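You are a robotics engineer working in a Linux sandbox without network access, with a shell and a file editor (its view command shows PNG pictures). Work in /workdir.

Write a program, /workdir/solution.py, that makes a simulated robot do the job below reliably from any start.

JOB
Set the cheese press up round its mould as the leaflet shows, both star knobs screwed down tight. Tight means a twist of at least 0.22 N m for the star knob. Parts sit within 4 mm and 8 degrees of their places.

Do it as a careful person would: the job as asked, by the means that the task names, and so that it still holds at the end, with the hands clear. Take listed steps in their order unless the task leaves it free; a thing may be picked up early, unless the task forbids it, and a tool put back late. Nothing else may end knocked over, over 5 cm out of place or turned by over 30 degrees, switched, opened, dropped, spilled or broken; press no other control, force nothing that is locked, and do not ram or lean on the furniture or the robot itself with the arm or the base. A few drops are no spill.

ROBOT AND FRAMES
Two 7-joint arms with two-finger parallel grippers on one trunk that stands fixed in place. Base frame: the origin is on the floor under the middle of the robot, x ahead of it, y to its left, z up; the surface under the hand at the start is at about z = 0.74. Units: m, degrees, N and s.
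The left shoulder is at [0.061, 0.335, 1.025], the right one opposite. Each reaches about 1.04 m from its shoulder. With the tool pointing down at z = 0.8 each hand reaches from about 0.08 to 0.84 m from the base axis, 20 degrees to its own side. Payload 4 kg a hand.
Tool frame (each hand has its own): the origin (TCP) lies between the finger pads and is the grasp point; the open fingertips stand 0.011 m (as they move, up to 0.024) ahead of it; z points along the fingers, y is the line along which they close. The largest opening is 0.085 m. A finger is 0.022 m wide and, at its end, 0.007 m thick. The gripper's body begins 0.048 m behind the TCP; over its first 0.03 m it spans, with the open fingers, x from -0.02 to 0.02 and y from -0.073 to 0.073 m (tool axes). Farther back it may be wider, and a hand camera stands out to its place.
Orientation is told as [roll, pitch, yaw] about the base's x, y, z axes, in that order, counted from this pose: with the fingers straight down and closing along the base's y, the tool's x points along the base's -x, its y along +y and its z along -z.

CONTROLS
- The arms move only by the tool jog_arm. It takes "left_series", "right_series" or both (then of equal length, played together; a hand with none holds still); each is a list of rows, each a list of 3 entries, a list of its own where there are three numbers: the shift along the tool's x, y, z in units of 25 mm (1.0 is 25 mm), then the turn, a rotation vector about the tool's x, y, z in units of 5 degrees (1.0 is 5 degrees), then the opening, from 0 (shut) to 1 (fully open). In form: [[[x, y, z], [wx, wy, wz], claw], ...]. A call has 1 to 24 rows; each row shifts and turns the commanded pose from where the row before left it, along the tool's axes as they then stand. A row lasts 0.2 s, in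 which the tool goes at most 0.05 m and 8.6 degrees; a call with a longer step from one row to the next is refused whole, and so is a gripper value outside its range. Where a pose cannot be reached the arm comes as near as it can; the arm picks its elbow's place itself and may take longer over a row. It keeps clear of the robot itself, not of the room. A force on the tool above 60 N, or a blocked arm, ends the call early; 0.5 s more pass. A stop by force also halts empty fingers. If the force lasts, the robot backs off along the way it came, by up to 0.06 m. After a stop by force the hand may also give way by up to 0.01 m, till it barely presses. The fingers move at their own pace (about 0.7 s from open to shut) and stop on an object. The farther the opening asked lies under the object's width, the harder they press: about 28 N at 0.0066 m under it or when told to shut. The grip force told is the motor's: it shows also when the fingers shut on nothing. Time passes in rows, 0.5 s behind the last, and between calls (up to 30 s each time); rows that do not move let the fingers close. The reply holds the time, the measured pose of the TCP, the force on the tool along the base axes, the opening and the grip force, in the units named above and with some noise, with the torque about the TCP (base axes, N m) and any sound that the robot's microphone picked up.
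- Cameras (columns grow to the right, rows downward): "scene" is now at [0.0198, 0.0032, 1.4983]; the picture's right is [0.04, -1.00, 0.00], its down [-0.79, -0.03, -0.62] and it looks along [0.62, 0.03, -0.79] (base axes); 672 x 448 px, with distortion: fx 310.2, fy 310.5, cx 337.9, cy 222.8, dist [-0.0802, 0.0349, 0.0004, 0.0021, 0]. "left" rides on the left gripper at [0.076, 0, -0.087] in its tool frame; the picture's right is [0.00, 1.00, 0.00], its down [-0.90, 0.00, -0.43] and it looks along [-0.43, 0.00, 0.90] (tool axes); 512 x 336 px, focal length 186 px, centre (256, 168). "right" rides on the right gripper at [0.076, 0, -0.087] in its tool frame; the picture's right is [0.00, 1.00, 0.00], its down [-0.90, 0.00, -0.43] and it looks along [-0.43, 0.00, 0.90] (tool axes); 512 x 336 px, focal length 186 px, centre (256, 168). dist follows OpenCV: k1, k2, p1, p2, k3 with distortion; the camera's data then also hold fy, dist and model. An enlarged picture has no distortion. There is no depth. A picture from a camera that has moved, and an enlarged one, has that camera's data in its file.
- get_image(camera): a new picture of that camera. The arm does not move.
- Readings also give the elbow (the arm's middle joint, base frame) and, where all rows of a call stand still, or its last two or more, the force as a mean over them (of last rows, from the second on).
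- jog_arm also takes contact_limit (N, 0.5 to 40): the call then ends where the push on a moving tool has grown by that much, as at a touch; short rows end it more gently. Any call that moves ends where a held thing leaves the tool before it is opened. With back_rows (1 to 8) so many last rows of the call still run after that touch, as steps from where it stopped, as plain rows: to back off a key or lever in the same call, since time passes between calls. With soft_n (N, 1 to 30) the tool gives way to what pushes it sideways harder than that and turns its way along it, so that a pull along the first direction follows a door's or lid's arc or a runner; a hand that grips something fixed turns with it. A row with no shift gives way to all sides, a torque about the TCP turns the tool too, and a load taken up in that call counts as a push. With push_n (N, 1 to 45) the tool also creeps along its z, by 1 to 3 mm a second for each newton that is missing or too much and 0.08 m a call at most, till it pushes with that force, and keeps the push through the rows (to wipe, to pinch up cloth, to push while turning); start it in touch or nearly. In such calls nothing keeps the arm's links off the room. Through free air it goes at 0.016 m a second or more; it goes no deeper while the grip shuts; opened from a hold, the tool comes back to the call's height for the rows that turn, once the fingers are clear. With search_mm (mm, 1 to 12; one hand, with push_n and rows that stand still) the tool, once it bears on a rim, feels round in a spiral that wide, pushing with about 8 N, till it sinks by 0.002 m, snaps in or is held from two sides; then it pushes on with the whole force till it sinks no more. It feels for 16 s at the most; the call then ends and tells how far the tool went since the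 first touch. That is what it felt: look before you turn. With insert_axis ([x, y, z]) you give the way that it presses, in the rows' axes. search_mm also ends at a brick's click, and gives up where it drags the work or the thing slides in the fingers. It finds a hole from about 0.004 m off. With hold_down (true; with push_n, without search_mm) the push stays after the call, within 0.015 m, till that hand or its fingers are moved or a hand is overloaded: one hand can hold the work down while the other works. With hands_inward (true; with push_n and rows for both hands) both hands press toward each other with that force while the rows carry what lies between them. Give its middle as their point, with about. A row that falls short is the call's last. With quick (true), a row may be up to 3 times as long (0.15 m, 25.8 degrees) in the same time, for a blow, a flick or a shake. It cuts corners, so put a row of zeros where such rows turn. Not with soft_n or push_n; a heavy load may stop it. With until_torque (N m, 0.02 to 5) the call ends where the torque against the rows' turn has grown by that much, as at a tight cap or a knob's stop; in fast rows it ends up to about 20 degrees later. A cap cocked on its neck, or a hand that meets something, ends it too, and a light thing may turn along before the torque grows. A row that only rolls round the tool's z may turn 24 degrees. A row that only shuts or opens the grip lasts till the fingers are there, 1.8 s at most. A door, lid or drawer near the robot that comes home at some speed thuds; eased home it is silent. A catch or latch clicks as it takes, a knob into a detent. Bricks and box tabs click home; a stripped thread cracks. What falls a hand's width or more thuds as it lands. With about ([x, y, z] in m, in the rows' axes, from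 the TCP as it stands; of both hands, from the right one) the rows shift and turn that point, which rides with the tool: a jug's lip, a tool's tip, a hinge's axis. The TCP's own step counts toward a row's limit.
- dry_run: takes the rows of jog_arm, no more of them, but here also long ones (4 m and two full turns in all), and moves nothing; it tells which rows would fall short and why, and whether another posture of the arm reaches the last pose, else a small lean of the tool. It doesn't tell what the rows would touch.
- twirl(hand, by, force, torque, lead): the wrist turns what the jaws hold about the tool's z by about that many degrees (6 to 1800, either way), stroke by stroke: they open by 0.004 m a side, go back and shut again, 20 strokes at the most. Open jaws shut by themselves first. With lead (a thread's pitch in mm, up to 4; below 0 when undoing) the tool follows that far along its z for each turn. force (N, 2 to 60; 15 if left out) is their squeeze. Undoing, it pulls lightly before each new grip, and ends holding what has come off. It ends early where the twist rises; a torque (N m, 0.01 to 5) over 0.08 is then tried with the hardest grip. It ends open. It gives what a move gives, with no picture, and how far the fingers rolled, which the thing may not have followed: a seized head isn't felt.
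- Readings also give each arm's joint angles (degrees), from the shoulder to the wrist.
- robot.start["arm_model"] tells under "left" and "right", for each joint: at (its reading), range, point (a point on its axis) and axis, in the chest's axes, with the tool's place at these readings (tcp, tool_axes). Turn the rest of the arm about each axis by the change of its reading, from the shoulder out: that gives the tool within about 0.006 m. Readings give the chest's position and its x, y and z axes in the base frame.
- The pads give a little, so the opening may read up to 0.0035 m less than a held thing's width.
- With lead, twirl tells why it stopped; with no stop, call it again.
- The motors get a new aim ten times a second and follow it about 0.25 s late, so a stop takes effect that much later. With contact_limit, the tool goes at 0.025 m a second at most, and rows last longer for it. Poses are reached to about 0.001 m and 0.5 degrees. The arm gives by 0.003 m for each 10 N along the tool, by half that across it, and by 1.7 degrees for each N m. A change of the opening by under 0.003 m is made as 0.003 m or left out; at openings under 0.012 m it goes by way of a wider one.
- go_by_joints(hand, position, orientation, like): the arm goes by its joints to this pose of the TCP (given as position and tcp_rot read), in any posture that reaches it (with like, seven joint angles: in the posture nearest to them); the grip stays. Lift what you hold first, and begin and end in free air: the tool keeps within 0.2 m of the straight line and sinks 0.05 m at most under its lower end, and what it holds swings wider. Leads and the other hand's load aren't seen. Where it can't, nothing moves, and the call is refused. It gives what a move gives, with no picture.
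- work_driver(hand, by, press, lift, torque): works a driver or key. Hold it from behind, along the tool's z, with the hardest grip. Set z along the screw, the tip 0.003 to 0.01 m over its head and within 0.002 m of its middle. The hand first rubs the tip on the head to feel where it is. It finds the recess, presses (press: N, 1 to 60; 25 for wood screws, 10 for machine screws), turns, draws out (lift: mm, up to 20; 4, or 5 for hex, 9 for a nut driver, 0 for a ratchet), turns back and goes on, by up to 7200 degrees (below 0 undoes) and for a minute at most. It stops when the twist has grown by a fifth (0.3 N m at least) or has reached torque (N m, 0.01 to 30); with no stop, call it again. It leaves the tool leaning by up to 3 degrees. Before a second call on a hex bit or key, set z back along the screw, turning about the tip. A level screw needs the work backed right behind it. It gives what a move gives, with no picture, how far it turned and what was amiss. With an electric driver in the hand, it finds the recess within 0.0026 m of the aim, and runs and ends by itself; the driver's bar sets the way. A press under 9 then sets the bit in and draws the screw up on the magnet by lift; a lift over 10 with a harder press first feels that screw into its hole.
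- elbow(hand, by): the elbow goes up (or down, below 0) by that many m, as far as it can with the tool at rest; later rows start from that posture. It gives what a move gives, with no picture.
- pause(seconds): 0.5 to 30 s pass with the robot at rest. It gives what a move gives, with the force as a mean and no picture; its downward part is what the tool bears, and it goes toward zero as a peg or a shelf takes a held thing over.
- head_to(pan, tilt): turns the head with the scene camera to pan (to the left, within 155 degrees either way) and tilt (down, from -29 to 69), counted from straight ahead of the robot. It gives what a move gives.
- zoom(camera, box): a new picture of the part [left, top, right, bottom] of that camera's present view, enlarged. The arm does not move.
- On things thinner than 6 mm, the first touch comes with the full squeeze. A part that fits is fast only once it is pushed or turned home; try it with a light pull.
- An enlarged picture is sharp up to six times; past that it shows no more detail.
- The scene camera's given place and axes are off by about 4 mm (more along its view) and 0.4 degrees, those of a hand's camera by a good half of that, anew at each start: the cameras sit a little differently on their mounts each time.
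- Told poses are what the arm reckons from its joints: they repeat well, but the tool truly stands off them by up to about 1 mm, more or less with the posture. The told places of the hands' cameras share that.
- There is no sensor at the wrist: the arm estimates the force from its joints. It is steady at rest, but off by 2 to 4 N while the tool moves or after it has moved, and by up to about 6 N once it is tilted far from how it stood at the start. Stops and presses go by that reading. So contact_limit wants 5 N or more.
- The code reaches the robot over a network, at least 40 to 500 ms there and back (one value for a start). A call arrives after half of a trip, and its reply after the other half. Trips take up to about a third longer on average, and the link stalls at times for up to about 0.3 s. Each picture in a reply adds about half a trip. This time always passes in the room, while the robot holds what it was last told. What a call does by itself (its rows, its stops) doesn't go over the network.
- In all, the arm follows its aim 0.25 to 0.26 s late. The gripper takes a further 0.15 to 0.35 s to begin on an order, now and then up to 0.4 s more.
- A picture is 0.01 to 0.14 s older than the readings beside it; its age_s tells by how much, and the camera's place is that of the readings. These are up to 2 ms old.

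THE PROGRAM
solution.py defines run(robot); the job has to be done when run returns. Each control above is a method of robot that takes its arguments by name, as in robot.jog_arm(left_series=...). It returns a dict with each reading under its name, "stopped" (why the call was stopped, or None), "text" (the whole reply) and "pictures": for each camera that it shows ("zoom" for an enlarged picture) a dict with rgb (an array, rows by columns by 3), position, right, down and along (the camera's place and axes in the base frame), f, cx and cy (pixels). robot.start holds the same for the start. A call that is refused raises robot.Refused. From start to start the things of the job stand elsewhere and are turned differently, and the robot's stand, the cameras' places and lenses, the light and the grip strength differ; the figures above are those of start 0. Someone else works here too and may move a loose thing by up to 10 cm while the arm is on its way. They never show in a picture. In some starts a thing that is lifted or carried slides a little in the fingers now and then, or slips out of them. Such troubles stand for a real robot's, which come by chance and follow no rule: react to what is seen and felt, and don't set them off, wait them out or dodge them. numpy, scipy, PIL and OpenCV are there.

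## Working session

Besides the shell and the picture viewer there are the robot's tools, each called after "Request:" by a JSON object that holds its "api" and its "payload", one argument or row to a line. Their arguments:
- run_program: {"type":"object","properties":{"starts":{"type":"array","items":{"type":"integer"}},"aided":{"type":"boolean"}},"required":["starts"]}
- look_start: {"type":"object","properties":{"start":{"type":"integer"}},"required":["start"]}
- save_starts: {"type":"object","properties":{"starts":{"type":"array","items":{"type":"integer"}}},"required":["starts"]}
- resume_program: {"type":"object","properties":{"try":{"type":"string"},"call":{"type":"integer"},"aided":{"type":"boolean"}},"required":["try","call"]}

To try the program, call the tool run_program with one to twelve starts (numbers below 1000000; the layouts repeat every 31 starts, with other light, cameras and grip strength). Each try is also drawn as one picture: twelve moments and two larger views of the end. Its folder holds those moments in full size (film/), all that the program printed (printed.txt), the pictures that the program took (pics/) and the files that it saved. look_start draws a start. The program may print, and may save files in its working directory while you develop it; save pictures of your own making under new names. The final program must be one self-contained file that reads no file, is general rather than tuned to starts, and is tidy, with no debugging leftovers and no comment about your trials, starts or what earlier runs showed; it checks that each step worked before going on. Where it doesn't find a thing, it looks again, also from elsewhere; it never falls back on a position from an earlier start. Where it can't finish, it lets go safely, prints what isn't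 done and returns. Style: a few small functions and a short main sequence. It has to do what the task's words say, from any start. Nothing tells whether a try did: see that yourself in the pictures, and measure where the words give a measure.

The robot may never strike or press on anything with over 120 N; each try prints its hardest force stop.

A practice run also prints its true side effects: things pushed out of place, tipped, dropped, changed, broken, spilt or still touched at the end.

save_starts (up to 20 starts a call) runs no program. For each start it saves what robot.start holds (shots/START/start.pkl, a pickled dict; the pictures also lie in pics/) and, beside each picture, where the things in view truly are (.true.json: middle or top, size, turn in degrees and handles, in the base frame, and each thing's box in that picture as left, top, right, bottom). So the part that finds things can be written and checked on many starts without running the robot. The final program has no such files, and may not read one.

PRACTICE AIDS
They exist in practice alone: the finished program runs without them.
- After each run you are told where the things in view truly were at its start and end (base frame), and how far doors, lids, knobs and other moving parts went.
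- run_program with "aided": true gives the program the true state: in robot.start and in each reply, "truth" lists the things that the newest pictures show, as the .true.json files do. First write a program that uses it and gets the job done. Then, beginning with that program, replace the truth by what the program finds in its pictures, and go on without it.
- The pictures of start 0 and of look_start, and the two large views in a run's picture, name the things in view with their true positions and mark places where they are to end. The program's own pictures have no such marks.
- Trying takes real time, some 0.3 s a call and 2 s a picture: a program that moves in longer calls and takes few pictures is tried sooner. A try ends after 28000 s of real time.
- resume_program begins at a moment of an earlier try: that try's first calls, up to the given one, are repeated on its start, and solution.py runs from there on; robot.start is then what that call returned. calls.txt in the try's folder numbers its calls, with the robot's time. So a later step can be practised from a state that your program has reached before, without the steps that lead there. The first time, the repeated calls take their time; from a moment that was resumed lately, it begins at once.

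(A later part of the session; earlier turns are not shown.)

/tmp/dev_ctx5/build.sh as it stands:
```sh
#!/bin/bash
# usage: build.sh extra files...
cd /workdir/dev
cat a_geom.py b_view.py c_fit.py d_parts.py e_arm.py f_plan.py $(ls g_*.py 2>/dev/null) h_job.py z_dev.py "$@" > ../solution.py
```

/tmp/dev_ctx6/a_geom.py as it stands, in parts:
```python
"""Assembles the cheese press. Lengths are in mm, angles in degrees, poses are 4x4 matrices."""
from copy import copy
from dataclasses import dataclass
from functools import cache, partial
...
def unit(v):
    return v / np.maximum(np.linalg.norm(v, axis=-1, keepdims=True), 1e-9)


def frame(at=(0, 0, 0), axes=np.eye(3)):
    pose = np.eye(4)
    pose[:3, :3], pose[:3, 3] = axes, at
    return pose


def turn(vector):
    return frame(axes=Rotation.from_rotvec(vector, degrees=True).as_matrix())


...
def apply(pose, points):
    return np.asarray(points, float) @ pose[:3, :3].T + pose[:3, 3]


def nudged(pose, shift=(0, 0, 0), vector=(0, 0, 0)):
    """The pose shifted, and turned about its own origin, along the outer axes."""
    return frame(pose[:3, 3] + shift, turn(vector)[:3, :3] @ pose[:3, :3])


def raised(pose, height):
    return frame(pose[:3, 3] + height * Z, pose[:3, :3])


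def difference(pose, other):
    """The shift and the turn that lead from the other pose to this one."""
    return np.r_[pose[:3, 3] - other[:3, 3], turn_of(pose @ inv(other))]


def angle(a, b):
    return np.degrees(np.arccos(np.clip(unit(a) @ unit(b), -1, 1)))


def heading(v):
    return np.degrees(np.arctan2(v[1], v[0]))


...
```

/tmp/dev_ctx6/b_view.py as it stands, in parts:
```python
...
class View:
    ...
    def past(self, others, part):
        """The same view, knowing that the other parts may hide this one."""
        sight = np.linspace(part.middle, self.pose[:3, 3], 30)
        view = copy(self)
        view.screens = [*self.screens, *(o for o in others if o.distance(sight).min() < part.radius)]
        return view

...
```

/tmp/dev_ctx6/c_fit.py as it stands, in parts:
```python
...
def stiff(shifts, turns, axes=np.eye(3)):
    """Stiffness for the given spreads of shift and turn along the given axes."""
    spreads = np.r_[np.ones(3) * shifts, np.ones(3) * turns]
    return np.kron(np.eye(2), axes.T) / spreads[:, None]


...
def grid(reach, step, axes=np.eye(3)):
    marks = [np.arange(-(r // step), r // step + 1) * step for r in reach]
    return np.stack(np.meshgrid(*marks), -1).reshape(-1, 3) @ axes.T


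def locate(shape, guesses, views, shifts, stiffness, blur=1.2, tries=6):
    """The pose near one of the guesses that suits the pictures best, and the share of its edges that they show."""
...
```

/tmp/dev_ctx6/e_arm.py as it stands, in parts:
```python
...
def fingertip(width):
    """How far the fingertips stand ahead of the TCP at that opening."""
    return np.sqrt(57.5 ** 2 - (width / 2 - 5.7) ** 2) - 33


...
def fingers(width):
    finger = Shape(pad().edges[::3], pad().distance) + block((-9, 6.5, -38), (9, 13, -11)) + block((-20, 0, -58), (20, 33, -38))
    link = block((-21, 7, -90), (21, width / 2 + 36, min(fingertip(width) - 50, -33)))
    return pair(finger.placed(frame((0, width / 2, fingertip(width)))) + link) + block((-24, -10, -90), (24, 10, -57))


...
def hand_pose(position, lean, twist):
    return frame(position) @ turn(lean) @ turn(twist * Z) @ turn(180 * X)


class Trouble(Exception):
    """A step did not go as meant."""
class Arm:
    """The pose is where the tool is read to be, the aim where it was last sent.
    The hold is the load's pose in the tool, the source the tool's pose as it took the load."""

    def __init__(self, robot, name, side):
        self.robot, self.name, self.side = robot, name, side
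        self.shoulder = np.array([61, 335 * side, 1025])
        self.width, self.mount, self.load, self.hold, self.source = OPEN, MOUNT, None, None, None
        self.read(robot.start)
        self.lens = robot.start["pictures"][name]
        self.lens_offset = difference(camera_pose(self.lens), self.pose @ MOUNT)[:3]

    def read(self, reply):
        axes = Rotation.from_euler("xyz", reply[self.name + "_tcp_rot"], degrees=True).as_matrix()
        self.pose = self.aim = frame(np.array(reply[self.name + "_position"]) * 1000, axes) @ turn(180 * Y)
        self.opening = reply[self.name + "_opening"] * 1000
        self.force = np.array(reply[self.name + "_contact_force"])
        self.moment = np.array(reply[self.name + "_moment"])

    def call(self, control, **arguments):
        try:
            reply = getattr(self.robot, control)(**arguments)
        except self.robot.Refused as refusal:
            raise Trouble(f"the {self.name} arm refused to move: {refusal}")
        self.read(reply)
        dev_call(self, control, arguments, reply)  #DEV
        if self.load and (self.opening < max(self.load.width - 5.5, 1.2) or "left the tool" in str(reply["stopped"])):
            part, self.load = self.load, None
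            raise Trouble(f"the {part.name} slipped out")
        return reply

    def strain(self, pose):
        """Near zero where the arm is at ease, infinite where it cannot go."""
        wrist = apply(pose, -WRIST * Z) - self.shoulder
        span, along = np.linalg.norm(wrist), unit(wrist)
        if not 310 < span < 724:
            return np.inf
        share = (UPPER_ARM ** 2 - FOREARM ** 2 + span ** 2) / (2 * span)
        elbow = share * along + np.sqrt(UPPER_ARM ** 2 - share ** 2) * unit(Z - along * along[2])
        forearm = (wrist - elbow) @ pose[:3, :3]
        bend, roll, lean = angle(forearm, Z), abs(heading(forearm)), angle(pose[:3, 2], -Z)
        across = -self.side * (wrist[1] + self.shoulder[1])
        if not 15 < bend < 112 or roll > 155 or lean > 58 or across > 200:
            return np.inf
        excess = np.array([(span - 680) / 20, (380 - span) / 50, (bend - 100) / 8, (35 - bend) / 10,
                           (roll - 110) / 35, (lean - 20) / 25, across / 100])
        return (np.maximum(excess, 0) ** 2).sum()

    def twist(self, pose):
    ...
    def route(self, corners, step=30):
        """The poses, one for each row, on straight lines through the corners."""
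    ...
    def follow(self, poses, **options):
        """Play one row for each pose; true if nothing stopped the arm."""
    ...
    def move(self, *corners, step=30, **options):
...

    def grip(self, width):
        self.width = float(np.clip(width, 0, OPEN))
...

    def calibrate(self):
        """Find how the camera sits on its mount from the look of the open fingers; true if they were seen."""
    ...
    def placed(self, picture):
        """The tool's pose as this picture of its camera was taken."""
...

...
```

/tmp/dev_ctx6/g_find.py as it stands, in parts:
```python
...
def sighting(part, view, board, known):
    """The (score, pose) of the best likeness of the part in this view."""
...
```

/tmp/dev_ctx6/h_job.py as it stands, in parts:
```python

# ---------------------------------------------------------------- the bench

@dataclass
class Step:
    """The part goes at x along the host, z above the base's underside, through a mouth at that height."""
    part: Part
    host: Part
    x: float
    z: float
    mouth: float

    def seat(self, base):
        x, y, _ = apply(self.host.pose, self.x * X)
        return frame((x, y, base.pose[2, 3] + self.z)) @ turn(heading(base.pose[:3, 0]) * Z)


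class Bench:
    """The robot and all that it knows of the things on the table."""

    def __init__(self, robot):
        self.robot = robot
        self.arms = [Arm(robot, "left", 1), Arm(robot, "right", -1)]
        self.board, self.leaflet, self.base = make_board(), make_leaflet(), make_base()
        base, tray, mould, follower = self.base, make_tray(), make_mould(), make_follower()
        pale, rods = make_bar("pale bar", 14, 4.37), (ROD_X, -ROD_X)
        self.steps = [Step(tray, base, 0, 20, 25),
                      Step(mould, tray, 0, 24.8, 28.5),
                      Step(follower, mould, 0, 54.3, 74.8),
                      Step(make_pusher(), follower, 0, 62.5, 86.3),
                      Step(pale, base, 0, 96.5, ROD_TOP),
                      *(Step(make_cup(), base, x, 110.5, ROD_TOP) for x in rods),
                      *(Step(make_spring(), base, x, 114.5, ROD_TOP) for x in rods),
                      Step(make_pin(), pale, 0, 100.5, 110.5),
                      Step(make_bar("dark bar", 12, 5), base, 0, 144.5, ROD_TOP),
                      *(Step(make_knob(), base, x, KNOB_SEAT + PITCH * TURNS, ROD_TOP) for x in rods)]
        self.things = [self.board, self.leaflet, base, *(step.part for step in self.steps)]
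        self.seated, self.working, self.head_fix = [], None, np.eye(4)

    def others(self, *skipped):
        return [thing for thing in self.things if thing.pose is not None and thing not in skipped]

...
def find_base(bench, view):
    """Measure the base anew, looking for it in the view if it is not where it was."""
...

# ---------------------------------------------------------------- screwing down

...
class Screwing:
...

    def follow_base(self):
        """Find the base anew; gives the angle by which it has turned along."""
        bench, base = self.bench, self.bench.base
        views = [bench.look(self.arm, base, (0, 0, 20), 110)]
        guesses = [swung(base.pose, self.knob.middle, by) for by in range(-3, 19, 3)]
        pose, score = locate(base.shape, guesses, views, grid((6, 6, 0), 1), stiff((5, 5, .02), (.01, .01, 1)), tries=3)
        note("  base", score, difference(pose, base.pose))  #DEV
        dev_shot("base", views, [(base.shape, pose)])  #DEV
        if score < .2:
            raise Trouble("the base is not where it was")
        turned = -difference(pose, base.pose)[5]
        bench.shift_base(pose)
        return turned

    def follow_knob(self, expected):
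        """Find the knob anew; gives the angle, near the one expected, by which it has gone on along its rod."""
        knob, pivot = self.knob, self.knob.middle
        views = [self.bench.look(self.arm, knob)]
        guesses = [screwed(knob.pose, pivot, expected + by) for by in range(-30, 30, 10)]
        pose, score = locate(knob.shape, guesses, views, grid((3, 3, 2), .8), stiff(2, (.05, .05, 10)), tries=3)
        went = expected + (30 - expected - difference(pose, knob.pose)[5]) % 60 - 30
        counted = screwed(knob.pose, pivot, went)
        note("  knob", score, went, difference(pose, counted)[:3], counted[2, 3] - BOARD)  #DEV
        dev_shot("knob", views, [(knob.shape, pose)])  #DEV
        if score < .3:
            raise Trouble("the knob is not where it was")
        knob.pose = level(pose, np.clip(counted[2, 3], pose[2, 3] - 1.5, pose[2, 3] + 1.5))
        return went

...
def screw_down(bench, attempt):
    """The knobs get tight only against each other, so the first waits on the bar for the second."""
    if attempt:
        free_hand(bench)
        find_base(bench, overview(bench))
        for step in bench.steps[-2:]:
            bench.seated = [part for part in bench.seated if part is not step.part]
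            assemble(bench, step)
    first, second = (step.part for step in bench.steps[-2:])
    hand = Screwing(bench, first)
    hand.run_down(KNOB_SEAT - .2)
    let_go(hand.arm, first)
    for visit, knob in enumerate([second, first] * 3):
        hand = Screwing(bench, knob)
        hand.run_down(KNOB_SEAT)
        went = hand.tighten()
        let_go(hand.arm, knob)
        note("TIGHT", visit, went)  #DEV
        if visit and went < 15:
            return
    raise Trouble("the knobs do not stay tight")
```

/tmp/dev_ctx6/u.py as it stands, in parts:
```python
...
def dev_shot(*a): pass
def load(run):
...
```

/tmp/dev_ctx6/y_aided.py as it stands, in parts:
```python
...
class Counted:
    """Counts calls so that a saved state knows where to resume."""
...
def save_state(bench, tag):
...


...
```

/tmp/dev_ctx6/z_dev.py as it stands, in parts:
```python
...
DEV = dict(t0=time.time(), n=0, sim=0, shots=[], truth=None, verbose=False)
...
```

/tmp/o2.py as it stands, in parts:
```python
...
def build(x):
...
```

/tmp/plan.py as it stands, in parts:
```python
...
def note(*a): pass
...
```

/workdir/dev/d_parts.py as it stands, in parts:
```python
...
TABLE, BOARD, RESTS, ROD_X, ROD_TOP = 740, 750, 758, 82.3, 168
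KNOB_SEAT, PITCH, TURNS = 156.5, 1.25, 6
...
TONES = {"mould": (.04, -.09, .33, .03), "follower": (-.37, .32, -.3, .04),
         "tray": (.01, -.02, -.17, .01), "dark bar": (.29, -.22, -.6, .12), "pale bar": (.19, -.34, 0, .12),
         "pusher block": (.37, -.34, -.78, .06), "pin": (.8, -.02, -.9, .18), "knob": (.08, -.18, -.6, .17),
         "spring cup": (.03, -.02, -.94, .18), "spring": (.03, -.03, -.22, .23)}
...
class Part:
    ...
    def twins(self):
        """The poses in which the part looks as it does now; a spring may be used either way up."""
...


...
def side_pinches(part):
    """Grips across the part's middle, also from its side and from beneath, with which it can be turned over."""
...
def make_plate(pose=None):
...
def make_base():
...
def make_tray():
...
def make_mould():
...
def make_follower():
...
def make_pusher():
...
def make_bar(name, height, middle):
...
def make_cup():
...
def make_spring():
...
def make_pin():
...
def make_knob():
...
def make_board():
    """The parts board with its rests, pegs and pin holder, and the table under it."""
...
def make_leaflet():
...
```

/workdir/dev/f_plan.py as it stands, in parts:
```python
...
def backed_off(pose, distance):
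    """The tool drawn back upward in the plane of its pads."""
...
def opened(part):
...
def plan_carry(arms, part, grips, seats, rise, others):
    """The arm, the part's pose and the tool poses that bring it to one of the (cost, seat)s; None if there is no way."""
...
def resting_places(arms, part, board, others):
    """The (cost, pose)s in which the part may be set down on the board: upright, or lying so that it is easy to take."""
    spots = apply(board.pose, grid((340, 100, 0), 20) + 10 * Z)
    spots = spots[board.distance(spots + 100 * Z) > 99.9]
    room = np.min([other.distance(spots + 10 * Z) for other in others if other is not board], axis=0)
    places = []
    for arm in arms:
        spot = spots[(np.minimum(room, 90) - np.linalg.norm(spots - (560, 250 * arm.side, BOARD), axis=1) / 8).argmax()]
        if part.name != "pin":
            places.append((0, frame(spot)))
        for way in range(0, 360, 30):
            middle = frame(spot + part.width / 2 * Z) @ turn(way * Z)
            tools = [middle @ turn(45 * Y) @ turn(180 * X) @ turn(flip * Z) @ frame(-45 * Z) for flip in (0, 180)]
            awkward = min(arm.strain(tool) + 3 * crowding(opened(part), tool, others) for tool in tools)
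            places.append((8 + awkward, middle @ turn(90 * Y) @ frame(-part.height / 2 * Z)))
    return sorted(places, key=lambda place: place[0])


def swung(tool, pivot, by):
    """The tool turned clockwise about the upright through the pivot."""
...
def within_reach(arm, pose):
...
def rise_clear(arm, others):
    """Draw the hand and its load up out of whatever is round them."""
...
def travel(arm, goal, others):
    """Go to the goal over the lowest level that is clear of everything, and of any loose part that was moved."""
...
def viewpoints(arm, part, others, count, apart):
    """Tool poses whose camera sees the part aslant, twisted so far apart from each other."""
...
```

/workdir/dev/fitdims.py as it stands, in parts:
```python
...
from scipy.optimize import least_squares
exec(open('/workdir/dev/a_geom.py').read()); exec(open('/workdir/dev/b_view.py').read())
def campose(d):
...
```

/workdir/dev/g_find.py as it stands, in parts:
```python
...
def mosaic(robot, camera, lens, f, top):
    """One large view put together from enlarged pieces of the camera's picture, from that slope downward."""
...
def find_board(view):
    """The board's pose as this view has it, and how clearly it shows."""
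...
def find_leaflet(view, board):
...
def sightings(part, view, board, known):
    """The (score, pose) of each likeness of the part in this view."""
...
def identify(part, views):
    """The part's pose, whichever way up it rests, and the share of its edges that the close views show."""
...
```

```bash
cd /workdir; python3 - <<'EOF'
s=open('dev/f_plan.py').read()
s=s.replace("    return sorted(places, key=lambda place: place[0])","    return sorted((place for place in places if place[0] < np.inf), key=lambda place: place[0])")
open('dev/f_plan.py','w').write(s)

s=open('dev/e_arm.py').read()
s=s.replace('''    The hold is the load's pose in the tool, the source the tool's pose as it took the load."""''','''    The hold is the load's pose in the tool, the source the tool's pose as it took the load.
    Shunned poses are those in which something has gone wrong."""''')
s=s.replace('''        self.read(robot.start)
''','''        self.shunned = []
        self.read(robot.start)
''')
s=s.replace('''            part, self.load = self.load, None
            raise''','''            part, self.load, self.load.pose = self.load, None, None
            raise''') if False else s
s=s.replace('''            part, self.load = self.load, None
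            raise Trouble''','''            part, self.load = self.load, None
            part.pose = None
            raise Trouble''')
s=s.replace('''        return (np.maximum(excess, 0) ** 2).sum()
''','''        alike = sum(np.abs(pose - other)[:3, :3].max() < .4 and np.abs(pose - other)[:2, 3].max() < 60 for other in self.shunned)
        return (np.maximum(excess, 0) ** 2).sum() + 1.5 * alike
''')
open('dev/e_arm.py','w').write(s)

s=open('dev/h_job.py').read()
k=s.index('# ---------------------------------------------------------------- screwing down')
tail=s[k:]
head='''

# ---------------------------------------------------------------- the bench

@dataclass
class Step:
    """The part goes at x along the host, z above the base's underside, through a mouth at that height."""
    part: Part
    host: Part
    x: float
    z: float
    mouth: float
    reached: bool = False

    def seat(self, base):
        x, y, _ = apply(self.host.pose, self.x * X)
        return frame((x, y, base.pose[2, 3] + self.z)) @ turn(heading(base.pose[:3, 0]) * Z)


class Bench:
    """The robot and all that it knows of the things on the table. Blanks are places where a part was sought in vain."""

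    def __init__(self, robot):
        self.robot = robot
        self.arms = [Arm(robot, "left", 1), Arm(robot, "right", -1)]
        self.board, self.leaflet, self.base = make_board(), make_leaflet(), make_base()
        base, tray, mould, follower = self.base, make_tray(), make_mould(), make_follower()
        pale, rods = make_bar("pale bar", 14, 4.37), (ROD_X, -ROD_X)
        self.steps = [Step(tray, base, 0, 20, 25),
                      Step(mould, tray, 0, 24.8, 28.5),
                      Step(follower, mould, 0, 54.3, 74.8),
                      Step(make_pusher(), follower, 0, 62.5, 86.3),
                      Step(pale, base, 0, 96.5, ROD_TOP),
                      *(Step(make_cup(), base, x, 110.5, ROD_TOP) for x in rods),
                      Step(make_pin(), pale, 0, 100.5, 110.5),
                      *(Step(make_spring(), base, x, 114.5, ROD_TOP) for x in rods),
                      Step(make_bar("dark bar", 12, 5), base, 0, 144.5, ROD_TOP),
                      *(Step(make_knob(), base, x, KNOB_SEAT + PITCH * TURNS, ROD_TOP) for x in rods)]
        self.things = [self.board, self.leaflet, base, *(step.part for step in self.steps)]
        self.seated, self.blanks, self.working, self.head_fix = [], [], None, np.eye(4)

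    def others(self, *skipped):
        return [thing for thing in self.things if thing.pose is not None and thing not in skipped]

    def loose(self):
        return [step.part for step in self.steps if step.part not in self.seated]

    def use(self, arm):
        """Send the arm that worked last out of the way, unless it is this one."""
        if self.working not in (arm, None):
            travel(self.working, parked(self.working), self.others(self.working.load))
        self.working = arm
        self.arms.sort(key=lambda other: other is not arm)

    def shift(self, things, change):
        for thing in things:
            thing.pose = change @ thing.pose

    def shift_base(self, pose):
        self.shift([self.base, *self.seated], pose @ inv(self.base.pose))

    def look(self, part, point=None, radius=None):
        """The working hand's close view of the part, or of a point in its axes."""
        point = part.middle if point is None else apply(part.pose, point)
        return self.working.look(point, radius or part.radius * .8 + 22).past(self.others(part, self.board), part)

    def look_at_base(self):
        return self.look(self.base, 30 * Z, 130)


def parked(arm):
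    return hand_pose((300, 600 * arm.side, 1050), (0, 0, 0), -60 * arm.side)


def level(pose, z):
    return frame((*pose[:2, 3], z)) @ turn(heading(pose[:3, 0]) * Z)


def persist(bench, action, failure):
    """Call the action with the number of the attempt until it gets through."""
    bench.blanks = []
    for arm in bench.arms:
        arm.shunned = []
    for attempt in range(9):
        try:
            return action(attempt)
        except Trouble as trouble:
            print(f"Trying again: {trouble}.")
            note("TROUBLE", trouble)  #DEV
            bench.arms[0].shunned.append(bench.arms[0].pose)
    raise Trouble(failure)


# ---------------------------------------------------------------- looking

def overview(bench):
    """What the head sees, with both arms out of its way."""
    bench.use(None)
    view = mosaic(bench.robot, "scene", bench.robot.start["pictures"]["scene"], 1100, -.32)
    view.pose = bench.head_fix @ view.pose
    return view


def side_views(bench):
    """What the hands see from high over their ends of the board."""
    for arm, along in product(list(bench.arms), (330, 90)):
        bench.use(arm)
        over = apply(bench.board.pose, (along * arm.side, 40, 330))
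        travel(arm, within_reach(arm, hand_pose(over, (0, 0, 0), 90 * arm.side)), bench.others())
        view = mosaic(bench.robot, arm.name, arm.lens, 550, -.66)
        view.pose = arm.pose @ arm.mount
        yield view


def best_sighting(bench, part, views, known):
    """The part's likeliest pose in these views, or None."""
    def worth(sighting):
        middle = apply(sighting[1], part.height / 2 * Z)
        return sighting[0] - sum(.3 for name, blank in bench.blanks if name == part.name and np.linalg.norm(middle - blank) < 20)

    found = [sighting for view in views for sighting in sightings(part, view, bench.board, known)]
    if found: note("  survey", part.name, [(round(float(worth(f)), 2), apply(f[1], part.height / 2 * Z).round().tolist(), round(float(angle(f[1][:3, 2], Z)))) for f in [max(found, key=worth)]])  #DEV
    return max(found, key=worth)[1] if found else None


def survey(bench, views, names, known):
    """Find the loose parts with these names; of two alike, the left one is used first."""
    known = [bench.leaflet, *bench.seated, *known]
    for name in names:
        parts = [part for part in bench.loose() if part.name == name]
        for part in parts:
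            part.pose = best_sighting(bench, part, views, known)
            known += [part] * (part.pose is not None)
        poses = sorted((part.pose for part in parts if part.pose is not None), key=lambda pose: -pose[1, 3])
        for part, pose in zip_longest(parts, poses):
            part.pose = pose
    dev_shot("survey", views, [(thing.shape, thing.pose) for thing in bench.others()], 1)  #DEV


def go_round(bench, part, count):
    """Bring the nearer hand to one viewpoint after another round the part, and yield the number of each."""
    arm = min(bench.arms, key=lambda arm: np.linalg.norm(part.middle - arm.shoulder) - 60 * (arm is bench.working))
    bench.use(arm)
    number = 0
    for number, pose in enumerate(viewpoints(arm, part, bench.others(part), count, 75), 1):
        travel(arm, pose, bench.others())
        yield number
    if not number:
        raise Trouble(f"the {part.name} is out of reach")


def follow_base(bench, views, reach=8, pivot=None, swings=(0, -3, 3, -6, 6)):
    """Find the base, and all that is on it, near where it was; gives the angle by which it has turned clockwise."""
    base = bench.base
    guesses = [swung(base.pose, base.middle if pivot is None else pivot, by) for by in swings]
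    pose, score = locate(base.shape, guesses, views, grid((reach, reach, 0), 1), stiff((5, 5, .02), (.01, .01, 1)), tries=4)
    note("  base", score, difference(pose, base.pose))  #DEV
    dev_shot("base", views, [(base.shape, pose)])  #DEV
    if score < .24:
        raise Trouble("the base is not where it was")
    turned = -difference(pose, base.pose)[5]
    bench.shift_base(level(pose, BOARD))
    return turned


def measure_base(bench):
    follow_base(bench, [bench.look_at_base() for _ in go_round(bench, bench.base, 2)], 20)


def sight_base(bench, view):
    pose = best_sighting(bench, bench.base, [view], [bench.leaflet])
    if pose is None:
        raise Trouble("the base is not to be seen")
    return level(pose, BOARD)


def bedded(pose):
    """The pose set exactly flat on the table, the board or the board's rests, if it nearly is."""
    for z in (TABLE, BOARD, RESTS):
        if abs(pose[2, 3] - z) < 2.5 and angle(pose[:3, 2], Z) < 2.5:
            return level(pose, z)
    return pose


def inspect(bench, part):
    """Measure a part from close by, from two sides, or more if in doubt. A part on the press is measured with the base."""
    if part.pose is None:
        raise Trouble(f"the {part.name} is not to be seen")
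    on_press = (np.abs(apply(inv(bench.base.pose), part.middle))[:2] < (100, 45)).all()
    views, wide, score = [], [], 0
    for number in go_round(bench, part, 4):
        views.append(bench.look(part))
        wide += [bench.look_at_base()] if on_press else []
        if number > 1:
            pose, score = identify(part, views)
            if score < .2 or score > .4 and (number > 2 or angle(pose[:3, 2], Z) < 45):
                break
    if len(views) == 1:
        pose, score = identify(part, views)
    note("inspect", part.name, score, len(views), pose[:3, 3], angle(pose[:3, 2], Z), apply(pose, part.height / 2 * Z) - part.middle)  #DEV
    dev_shot("see " + part.name, views, [(part.shape, pose)])  #DEV
    if score < .33:
        bench.blanks.append((part.name, part.middle))
        part.pose = None
        raise Trouble(f"the {part.name} is not where it was expected")
    part.pose = bedded(pose)
    for other in bench.loose():
        if other in bench.others(part) and np.linalg.norm(other.middle - part.middle) < 14:
            other.pose = None
    if on_press:
        follow_base(bench, [view.past([part], bench.base) for view in wide])


def unfold(arm, attempt):
    """Bring the arm into its working posture, and make sure of its camera."""
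    calibrated = arm.calibrate()
    arm.move(nudged(arm.aim, (0, 50 * arm.side * (attempt > 0), max(1080 - arm.aim[2, 3], 0))))
    arm.call("go_by_joints", hand=arm.name, position=[.3, .6 * arm.side, 1.05], orientation=[0, 0, 90 * arm.side],
             like=[-40, 35, -35, 95, 20, 60, 90])
    if not (calibrated or arm.calibrate()):
        raise Trouble(f"the {arm.name} camera does not show its fingers")


def find_all(bench, attempt):
    """Find the board and the base, set the head's view true by them, and find the parts."""
    bench.robot.head_to(pan=(0, 6, -6)[attempt % 3], tilt=50 - 4 * (attempt // 3))
    bench.head_fix = np.eye(4)
    view = overview(bench)
    seen, contrast = find_board(view)
    if contrast < .15:
        raise Trouble("the parts board is not to be seen")
    bench.board.pose = level(seen, TABLE)
    raw, view.pose = view.pose, bench.board.pose @ inv(seen) @ view.pose
    bench.leaflet.pose = find_leaflet(view, bench.board)
    bench.base.pose = sighted = sight_base(bench, view)
    measure_base(bench)
    bench.shift([view, bench.board, bench.leaflet], frame((bench.base.pose - sighted)[:3, 3]))
    bench.head_fix = view.pose @ inv(raw)
    note("board", contrast, bench.board.pose[:3, 3], heading(bench.board.pose[:3, 0]), bench.leaflet.pose[:3, 3], bench.base.pose[:3, 3])  #DEV
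    survey(bench, [view], TONES, [make_plate(bench.base.pose)])


def find_again(bench, step, attempt):
    """After a trouble, look for the part by turns on its seat, if it has been there, and all over the table."""
    part = step.part
    if step.reached and attempt % 2:
        part.pose = step.seat(bench.base) if part.pose is None else part.pose
        return
    view = overview(bench)
    if attempt > 2:
        try:
            measure_base(bench)
        except Trouble:
            bench.shift_base(sight_base(bench, view))
            measure_base(bench)
    survey(bench, [view], TONES, [make_plate(bench.base.pose)])
    if part.pose is None or len(bench.blanks) > 1 + step.reached and attempt % 4 != 2:
        survey(bench, list(side_views(bench)), [part.name], [])


# ---------------------------------------------------------------- carrying

def take(bench, arm, part, tool):
    bench.use(arm)
    arm.width = opened(part)
    travel(arm, backed_off(tool, 35), bench.others())
    view = bench.look(part)
    pose, score = locate(part.shape, [part.pose], [view], grid((3, 3, 0), .7), stiff(1, .5))
    note("check", part.name, score, difference(pose, part.pose))  #DEV
    dev_shot("check " + part.name, [view], [(part.shape, pose)])  #DEV
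    if score < .22:
        part.pose = None
        raise Trouble(f"the {part.name} is no longer there")
    if not arm.move(tool, step=5, contact_limit=8):
        raise Trouble(f"the fingers met something beside the {part.name}")
    arm.grip(part.width - 8)
    note("grip", part.name, arm.opening, arm.force, difference(arm.pose, tool))  #DEV
    if not max(part.width - 4, 1.2) < arm.opening < part.width + 5:
        raise Trouble(f"the fingers missed the {part.name}")
    arm.load, arm.hold, arm.source = part, inv(tool) @ part.pose, tool
    rise_clear(arm, bench.others(part))


def measure_load(arm, doubt):
    """Find how the part sits between the fingers. One view tells little of depth, so that is kept unless it has slid."""
    part, pinch = arm.load, frame((fingertip(arm.load.width) - 7) * Z)
    part.pose = arm.pose @ arm.hold
    spots = [(part.middle, part.radius + 9)]
    if part.spin == 180:
        spots = [(apply(part.pose, (x, 0, 10)), 32) for x in (0, 80 * np.sign(arm.hold[0, 0]))]
    views = [arm.look(*spot) for spot in spots]
    held = views[0].tool @ pinch
    shape, axes = part.shape.placed(inv(pinch) @ arm.hold), held[:3, :3]
    if part.name == "tray":
        droops, play, spreads = (0, -2, 2, 4), 2, ((1, 3, .1), (3, 1, 1))
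    else:
        droops, play, spreads = (0,), 0, ((1, .05, .03), (.2, .3 if part.spin < 180 else 2, .5))
    sight = (held @ turn(-38 * Y))[:3, :3]
    steady = locate(shape, [held @ turn(x * X) for x in droops], views, grid((2, play, 0), .5, sight), stiff(*spreads, sight), .8)
    guesses = [held @ turn((x, y, 0)) for x, y in product(droops, (0, -4, 4, -8, 8, -13, 13, -18, 18))]
    slid = locate(shape, guesses, views, grid((8, play, 12), .7, axes), stiff((1, play + .1, .5), (play + .7, 2, .7), axes), .8, 8)
    pose, score = slid if slid[1] > steady[1] + (0 if doubt else .07) else steady
    note("held", part.name, "SLID" if pose is slid[0] else "steady", [(round(float(s), 2), difference(inv(held) @ p, np.eye(4)).round(1).tolist()) for p, s in (steady, slid)], arm.opening)  #DEV
    dev_shot("held " + part.name, views, [(shape, pose)])  #DEV
    if score < .27:
        raise Trouble(f"the {part.name} has shifted in the fingers")
    arm.hold = inv(views[0].tool) @ pose @ inv(pinch) @ arm.hold
    part.pose = views[0].tool @ arm.hold


def measure_seat(bench, step):
    """Find the place that the held part is to go to."""
    host, views = step.host, [bench.look_at_base()]
    if step.mouth == ROD_TOP:
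        near = ROD_X * np.sign(apply(inv(host.pose) @ bench.working.pose, 76 * X)[0])
        views.append(bench.look(host, (step.x or near, 0, ROD_TOP - 10), 26))
    follow_base(bench, views)
    if host is not bench.base:
        views = [bench.look(host, min(host.height, 20) * Z, max(1.3 * step.part.radius, 36))]
        pose, score = locate(host.shape, [host.pose], views, grid((3, 3, 0), .6), stiff((2, 2, .02), .01))
        note("host", host.name, score, difference(pose, host.pose), apply(inv(bench.base.pose), pose[:3, 3]))  #DEV
        dev_shot("host " + host.name, views, [(host.shape, pose)])  #DEV
        host.pose = pose if score > .3 else host.pose
    return step.seat(bench.base)


def aimed(arm, tool, seat):
    """The tool pose near this one that puts the load exactly on the seat."""
    held = tool @ arm.hold
    tool = turn(unit(np.cross(held[:3, 2], seat[:3, 2])) * angle(held[:3, 2], seat[:3, 2])) @ tool
    if arm.load.spin == 180:
        tool = turn(((heading(seat[:3, 0]) - heading((tool @ arm.hold)[:3, 0]) + 90) % 180 - 90) * Z) @ tool
    return nudged(tool, seat[:3, 3] - (tool @ arm.hold)[:3, 3])


def lower(arm, goal, mouth):
    """Lower the load through a mouth that lies so far above the goal; gives the height where it was stopped."""
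    arm.move(raised(goal, mouth + 20), raised(goal, mouth + 4), step=12)
    note("above", difference(arm.pose, raised(goal, mouth + 4)))  #DEV
    heights = [mouth + 3]
    while heights[-1] > 0:
        heights.append(heights[-1] - (1 if heights[-1] > mouth - 6 else 1.3 if heights[-1] < 12 else 4))
    f0 = arm.force  #DEV
    arm.follow([raised(goal, height) for height in heights], contact_limit=6)
    note("lowered", difference(arm.pose, goal), f0, arm.force, arm.moment)  #DEV
    return arm.pose[2, 3] - goal[2, 3]


def feel_in(arm, goal):
    """Feel round for the opening that the load stands on; gives the height that is left."""
    arm.follow([arm.aim] * 2, push_n=6, search_mm=3, insert_axis=(-arm.pose[2, :3]).tolist())
    note("felt", difference(arm.pose, goal), arm.force, arm.moment)  #DEV
    return arm.pose[2, 3] - goal[2, 3]


def put(bench, arm, step, tool):
    part, mouth = step.part, step.mouth - step.z
    hover = raised(tool, mouth + 28)
    if step.mouth > 70:
        hover = nudged(hover, -35 * X if part.spin == 180 else -15 * unit(tool[:3, 0] * (1, 1, 0)))
    for attempt in range(3):
        travel(arm, hover, bench.others(part))
        step.reached = True
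        measure_load(arm, attempt == 2)
        goal = aimed(arm, tool, measure_seat(bench, step))
        if lower(arm, goal, mouth) < 3 or attempt and feel_in(arm, goal) < 3:
            return let_go(arm)
        rise_clear(arm, bench.others(part))
    raise Trouble(f"the {part.name} does not go in")


def draw_off(arm):
    clear = backed_off(arm.aim, 25)
    arm.follow(arm.route([arm.aim, clear], 6) + arm.route([clear, raised(clear, 25)], 13) + [raised(clear, 25)] * 2)


def let_go(arm):
    part, arm.load = arm.load, None
    part.pose = arm.pose @ arm.hold
    arm.grip(opened(part))
    draw_off(arm)


def lay_down(bench, arm, tool):
    """Set the load down at that tool pose, or where it touches before."""
    rise_clear(arm, bench.others(arm.load))
    travel(arm, raised(tool, 35), bench.others(arm.load))
    arm.move(raised(tool, 8), step=4, contact_limit=6) and arm.move(tool, step=1.3, contact_limit=6)
    note("laid", difference(arm.pose, tool), arm.force)  #DEV
    let_go(arm)


def free_hand(bench):
    """Put back whatever the working hand holds, and draw it clear."""
    arm = bench.working
    if arm and arm.load:
        lay_down(bench, arm, arm.source)
    elif arm:
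        arm.grip(max(arm.opening, arm.width) + 8)
        rise_clear(arm, bench.others())


def turn_over(bench, part):
    """Set the part down so that it can be taken better."""
    others = bench.others(part)
    places = resting_places(bench.arms, part, bench.board, others)
    plan = 90 in part.tilts and plan_carry(bench.arms, part, side_pinches(part), places, 45, others)
    if not plan:
        raise Trouble(f"no way was found to take the {part.name}")
    arm, part.pose, taking, putting = plan
    take(bench, arm, part, taking)
    lay_down(bench, arm, putting)
    inspect(bench, part)


def carry(bench, step):
    part = step.part
    for _ in range(4):
        seats = [(0, step.seat(bench.base))]
        if plan := plan_carry(bench.arms, part, part.grips, seats, step.mouth - step.z + 30, bench.others(part)):
            arm, part.pose, taking, putting = plan
            take(bench, arm, part, taking)
            return put(bench, arm, step, putting)
        turn_over(bench, part)
    raise Trouble(f"no way was found to carry the {part.name}")


def in_place(bench, step):
    """Whether the part is seen on its seat. What is on the rods may sit high or low while the pale bar is tipped."""
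    inspect(bench, step.part)
    seat, play = step.seat(bench.base), 9.5 if step.x else 3.8
    pose = max(step.part.twins(), key=lambda pose: pose[2, 2])
    offset = pose[:3, 3] - seat[:3, 3]
    if np.linalg.norm(offset) < 40: note("placed", step.part.name, offset, angle(pose[:3, 2], Z))  #DEV
    step.part.pose = pose
    return np.linalg.norm(offset[:2]) < 3.8 and abs(offset[2]) < play and angle(pose[:3, 2], Z) < 8


def assemble(bench, step):
    """Bring the part to its place, and see that it sits there."""
    def action(attempt):
        if attempt:
            free_hand(bench)
            find_again(bench, step, attempt)
        if not in_place(bench, step):
            carry(bench, step)
            if not in_place(bench, step):
                raise Trouble(f"the {part.name} does not sit right")

    part, z = step.part, BOARD + step.z
    persist(bench, action, f"the {part.name} could not be put in its place")
    part.pose = level(part.pose, min(z, part.pose[2, 3] + 1) if part.name == "knob" else z)
    bench.seated.append(part)


'''
i=tail.index('    def follow_base(self):'); j=tail.index('    def follow_knob')
tail=tail[:i]+'''    def follow_base(self):
        return follow_base(self.bench, [self.bench.look_at_base()], 6, self.knob.middle, (0, -3, 3, 6, 9, 12, 15, 18))

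'''+tail[j:]
tail=tail.replace("views = [self.bench.look(self.arm, knob)]","views = [self.bench.look(knob, radius=32)]")
tail=tail.replace('''        find_base(bench, overview(bench))
        for step in bench.steps[-2:]:
            bench.seated = [part for part in bench.seated if part is not step.part]
''','''        for step in bench.steps[-2:]:
            bench.seated = [part for part in bench.seated if part is not step.part]
''')
tail=tail.replace("let_go(hand.arm, first)","draw_off(hand.arm)").replace("let_go(hand.arm, knob)","draw_off(hand.arm)")
open('dev/h_job.py','w').write(head+tail)
EOF
grep -n "Step(make_pin\|Step(make_spring" dev/h_job.py; ls /workdir/*.png /tmp/leaf* 2>/dev/null | head
```

```text
35:                      Step(make_pin(), pale, 0, 100.5, 110.5),
36:                      *(Step(make_spring(), base, x, 114.5, ROD_TOP) for x in rods),
```

```bash
cd /workdir; python3 - <<'EOF'
s=open('dev/h_job.py').read()
def rep(a,b):
    global s
    assert s.count(a)==1,(a,s.count(a))
    s=s.replace(a,b)
rep('''                      Step(make_pin(), pale, 0, 100.5, 110.5),
                      *(Step(make_spring(), base, x, 114.5, ROD_TOP) for x in rods),
''','''                      *(Step(make_spring(), base, x, 114.5, ROD_TOP) for x in rods),
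                      Step(make_pin(), pale, 0, 100.5, 110.5),
''')
rep('''    if score < .33:
        bench.blanks''','''    if on_press:
        follow_base(bench, wide)
    if score < .33:
        bench.blanks''')
rep('''    if on_press:
        follow_base(bench, [view.past([part], bench.base) for view in wide])
''','')
i=s.index('    """After a trouble, look for the part by turns'); j=s.index('# ---------------------------------------------------------------- carrying')
s=s[:i]+'''    """After a trouble, find the base anew, and look for the part by turns on its seat and all over the table."""
    part = step.part
    if step.reached and part.pose is None:
        part.pose = step.seat(bench.base)
    try:
        measure_base(bench)
    except Trouble:
        bench.shift_base(sight_base(bench, overview(bench)))
        measure_base(bench)
    if not (step.reached and attempt % 2):
        survey(bench, [overview(bench)], TONES, [make_plate(bench.base.pose)])
        if part.pose is None or bench.blanks and attempt % 4 in (0, 3):
            survey(bench, list(side_views(bench)), [part.name], [])


'''+s[j:]
rep('''    arm.move(raised(tool, 8), step=4, contact_limit=6) and arm.move(tool, step=1.3, contact_limit=6)
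''','''    if arm.move(raised(tool, 8), step=4, contact_limit=6):
        arm.move(tool, step=1.3, contact_limit=6)
''')
s+='''

# ---------------------------------------------------------------- the job

def withdraw(bench, attempt):
    free_hand(bench)
    bench.use(None)


def set_up_press(bench):
    for arm in bench.arms:
        persist(bench, partial(unfold, arm), f"the {arm.name} arm could not be made ready")
    persist(bench, partial(find_all, bench), "the press was not found")
    save_state(bench, "ready")  #DEV
    for step in bench.steps:
        assemble(bench, step)
        save_state(bench, step.part.name)  #DEV
    persist(bench, partial(screw_down, bench), "the knobs could not be tightened")


def run(robot):
    robot = Counted(robot)  #DEV
    bench = Bench(robot)
    try:
        set_up_press(bench)
        print("The press is set up and both knobs are tight.")
        note("DONE")  #DEV
    except Trouble as trouble:
        missing = ", ".join(part.name for part in bench.loose()) or "none"
        print(f"Not done: {trouble}. The knobs are not tight. Parts not in place: {missing}.")
        note("FAILED", trouble)  #DEV
    with suppress(Trouble):
        persist(bench, partial(withdraw, bench), "the hands are not clear")
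    print("real", time.time() - DEV["t0"], "cpu", time.process_time())  #DEV
'''
open('dev/h_job.py','w').write(s)
s=open('dev/a_geom.py').read()
rep("from copy import copy\n","from contextlib import suppress\nfrom copy import copy\n")
open('dev/a_geom.py','w').write(s)
EOF
dev/build.sh y_aided.py; python3 -m pyflakes solution.py 2>&1 | head; python3 - <<'EOF'
import ast,builtins
src=open('/workdir/solution.py').read(); t=ast.parse(src)
import symtable
st=symtable.symtable(src,'s','exec'); G={s.get_name() for s in st.get_symbols() if s.is_assigned() or s.is_imported() or s.is_namespace()}
def walk(x):
    for s in x.get_symbols():
        if s.is_global() and s.is_referenced() and s.get_name() not in G and not hasattr(builtins,s.get_name()): print('undefined',s.get_name(),'in',x.get_name())
    for c in x.get_children(): walk(c)
walk(st)
EOF
sed -n '/^class Screwing/,/def above/p' dev/h_job.py
```

```text
python3.13: No module named pyflakes
class Screwing:
    """A hand at a knob, which it turns stroke by stroke. The angle is the hand's, within the arc open to it."""

    def __init__(self, bench, knob):
        self.bench, self.knob, self.angle = bench, knob, 0
        self.arm, first, self.arc = plan_strokes(bench.arms, knob, self.above(KNOB_SEAT), bench.others(knob))
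        self.first = nudged(first, -knob.pose[:3, 3])
        bench.use(self.arm)
        self.arm.width = opened(knob)
        travel(self.arm, backed_off(self.pose(0), 30), bench.others())
        self.follow_base()
        self.follow_knob(0)
        if not self.arm.move(backed_off(self.pose(0), 25), self.pose(0), step=5, contact_limit=8):
            raise Trouble("the fingers met something beside the knob")

    def above(self, height):
```

```bash
cd /workdir; python3 - <<'EOF'
s=open('dev/h_job.py').read()
a=s.index('    seat, play = step.seat(bench.base), 9.5'); b=s.index('def assemble')
s=s[:a]+'''    pose = step.part.pose = max(step.part.twins(), key=lambda pose: pose[2, 2])
    offset = pose[:3, 3] - step.seat(bench.base)[:3, 3]
    if np.linalg.norm(offset) < 40: note("placed", step.part.name, offset, angle(pose[:3, 2], Z))  #DEV
    aside, above = (6, 9.5) if step.x else (3.8, 3.8)
    return np.linalg.norm(offset[:2]) < aside and -15 < offset[2] < above and angle(pose[:3, 2], Z) < 8


'''+s[b:]
open('dev/h_job.py','w').write(s)
EOF
cat > dev/undef.py <<'EOF'
import builtins,symtable
src=open('/workdir/solution.py').read()
st=symtable.symtable(src,'s','exec'); G={s.get_name() for s in st.get_symbols() if s.is_assigned() or s.is_imported() or s.is_namespace()}
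used=set()
def walk(x):
    for s in x.get_symbols():
        if s.is_referenced() and (s.is_global() or x is st): used.add(s.get_name())
        if s.is_global() and s.is_referenced() and s.get_name() not in G and not hasattr(builtins,s.get_name()): print('undefined',s.get_name(),'in',x.get_name())
    for c in x.get_children(): walk(c)
walk(st); print('unused',G-used)
EOF
dev/build.sh y_aided.py; python3 dev/undef.py
```

```text
unused {'run', 'resumed', 'aided_bench'}
```

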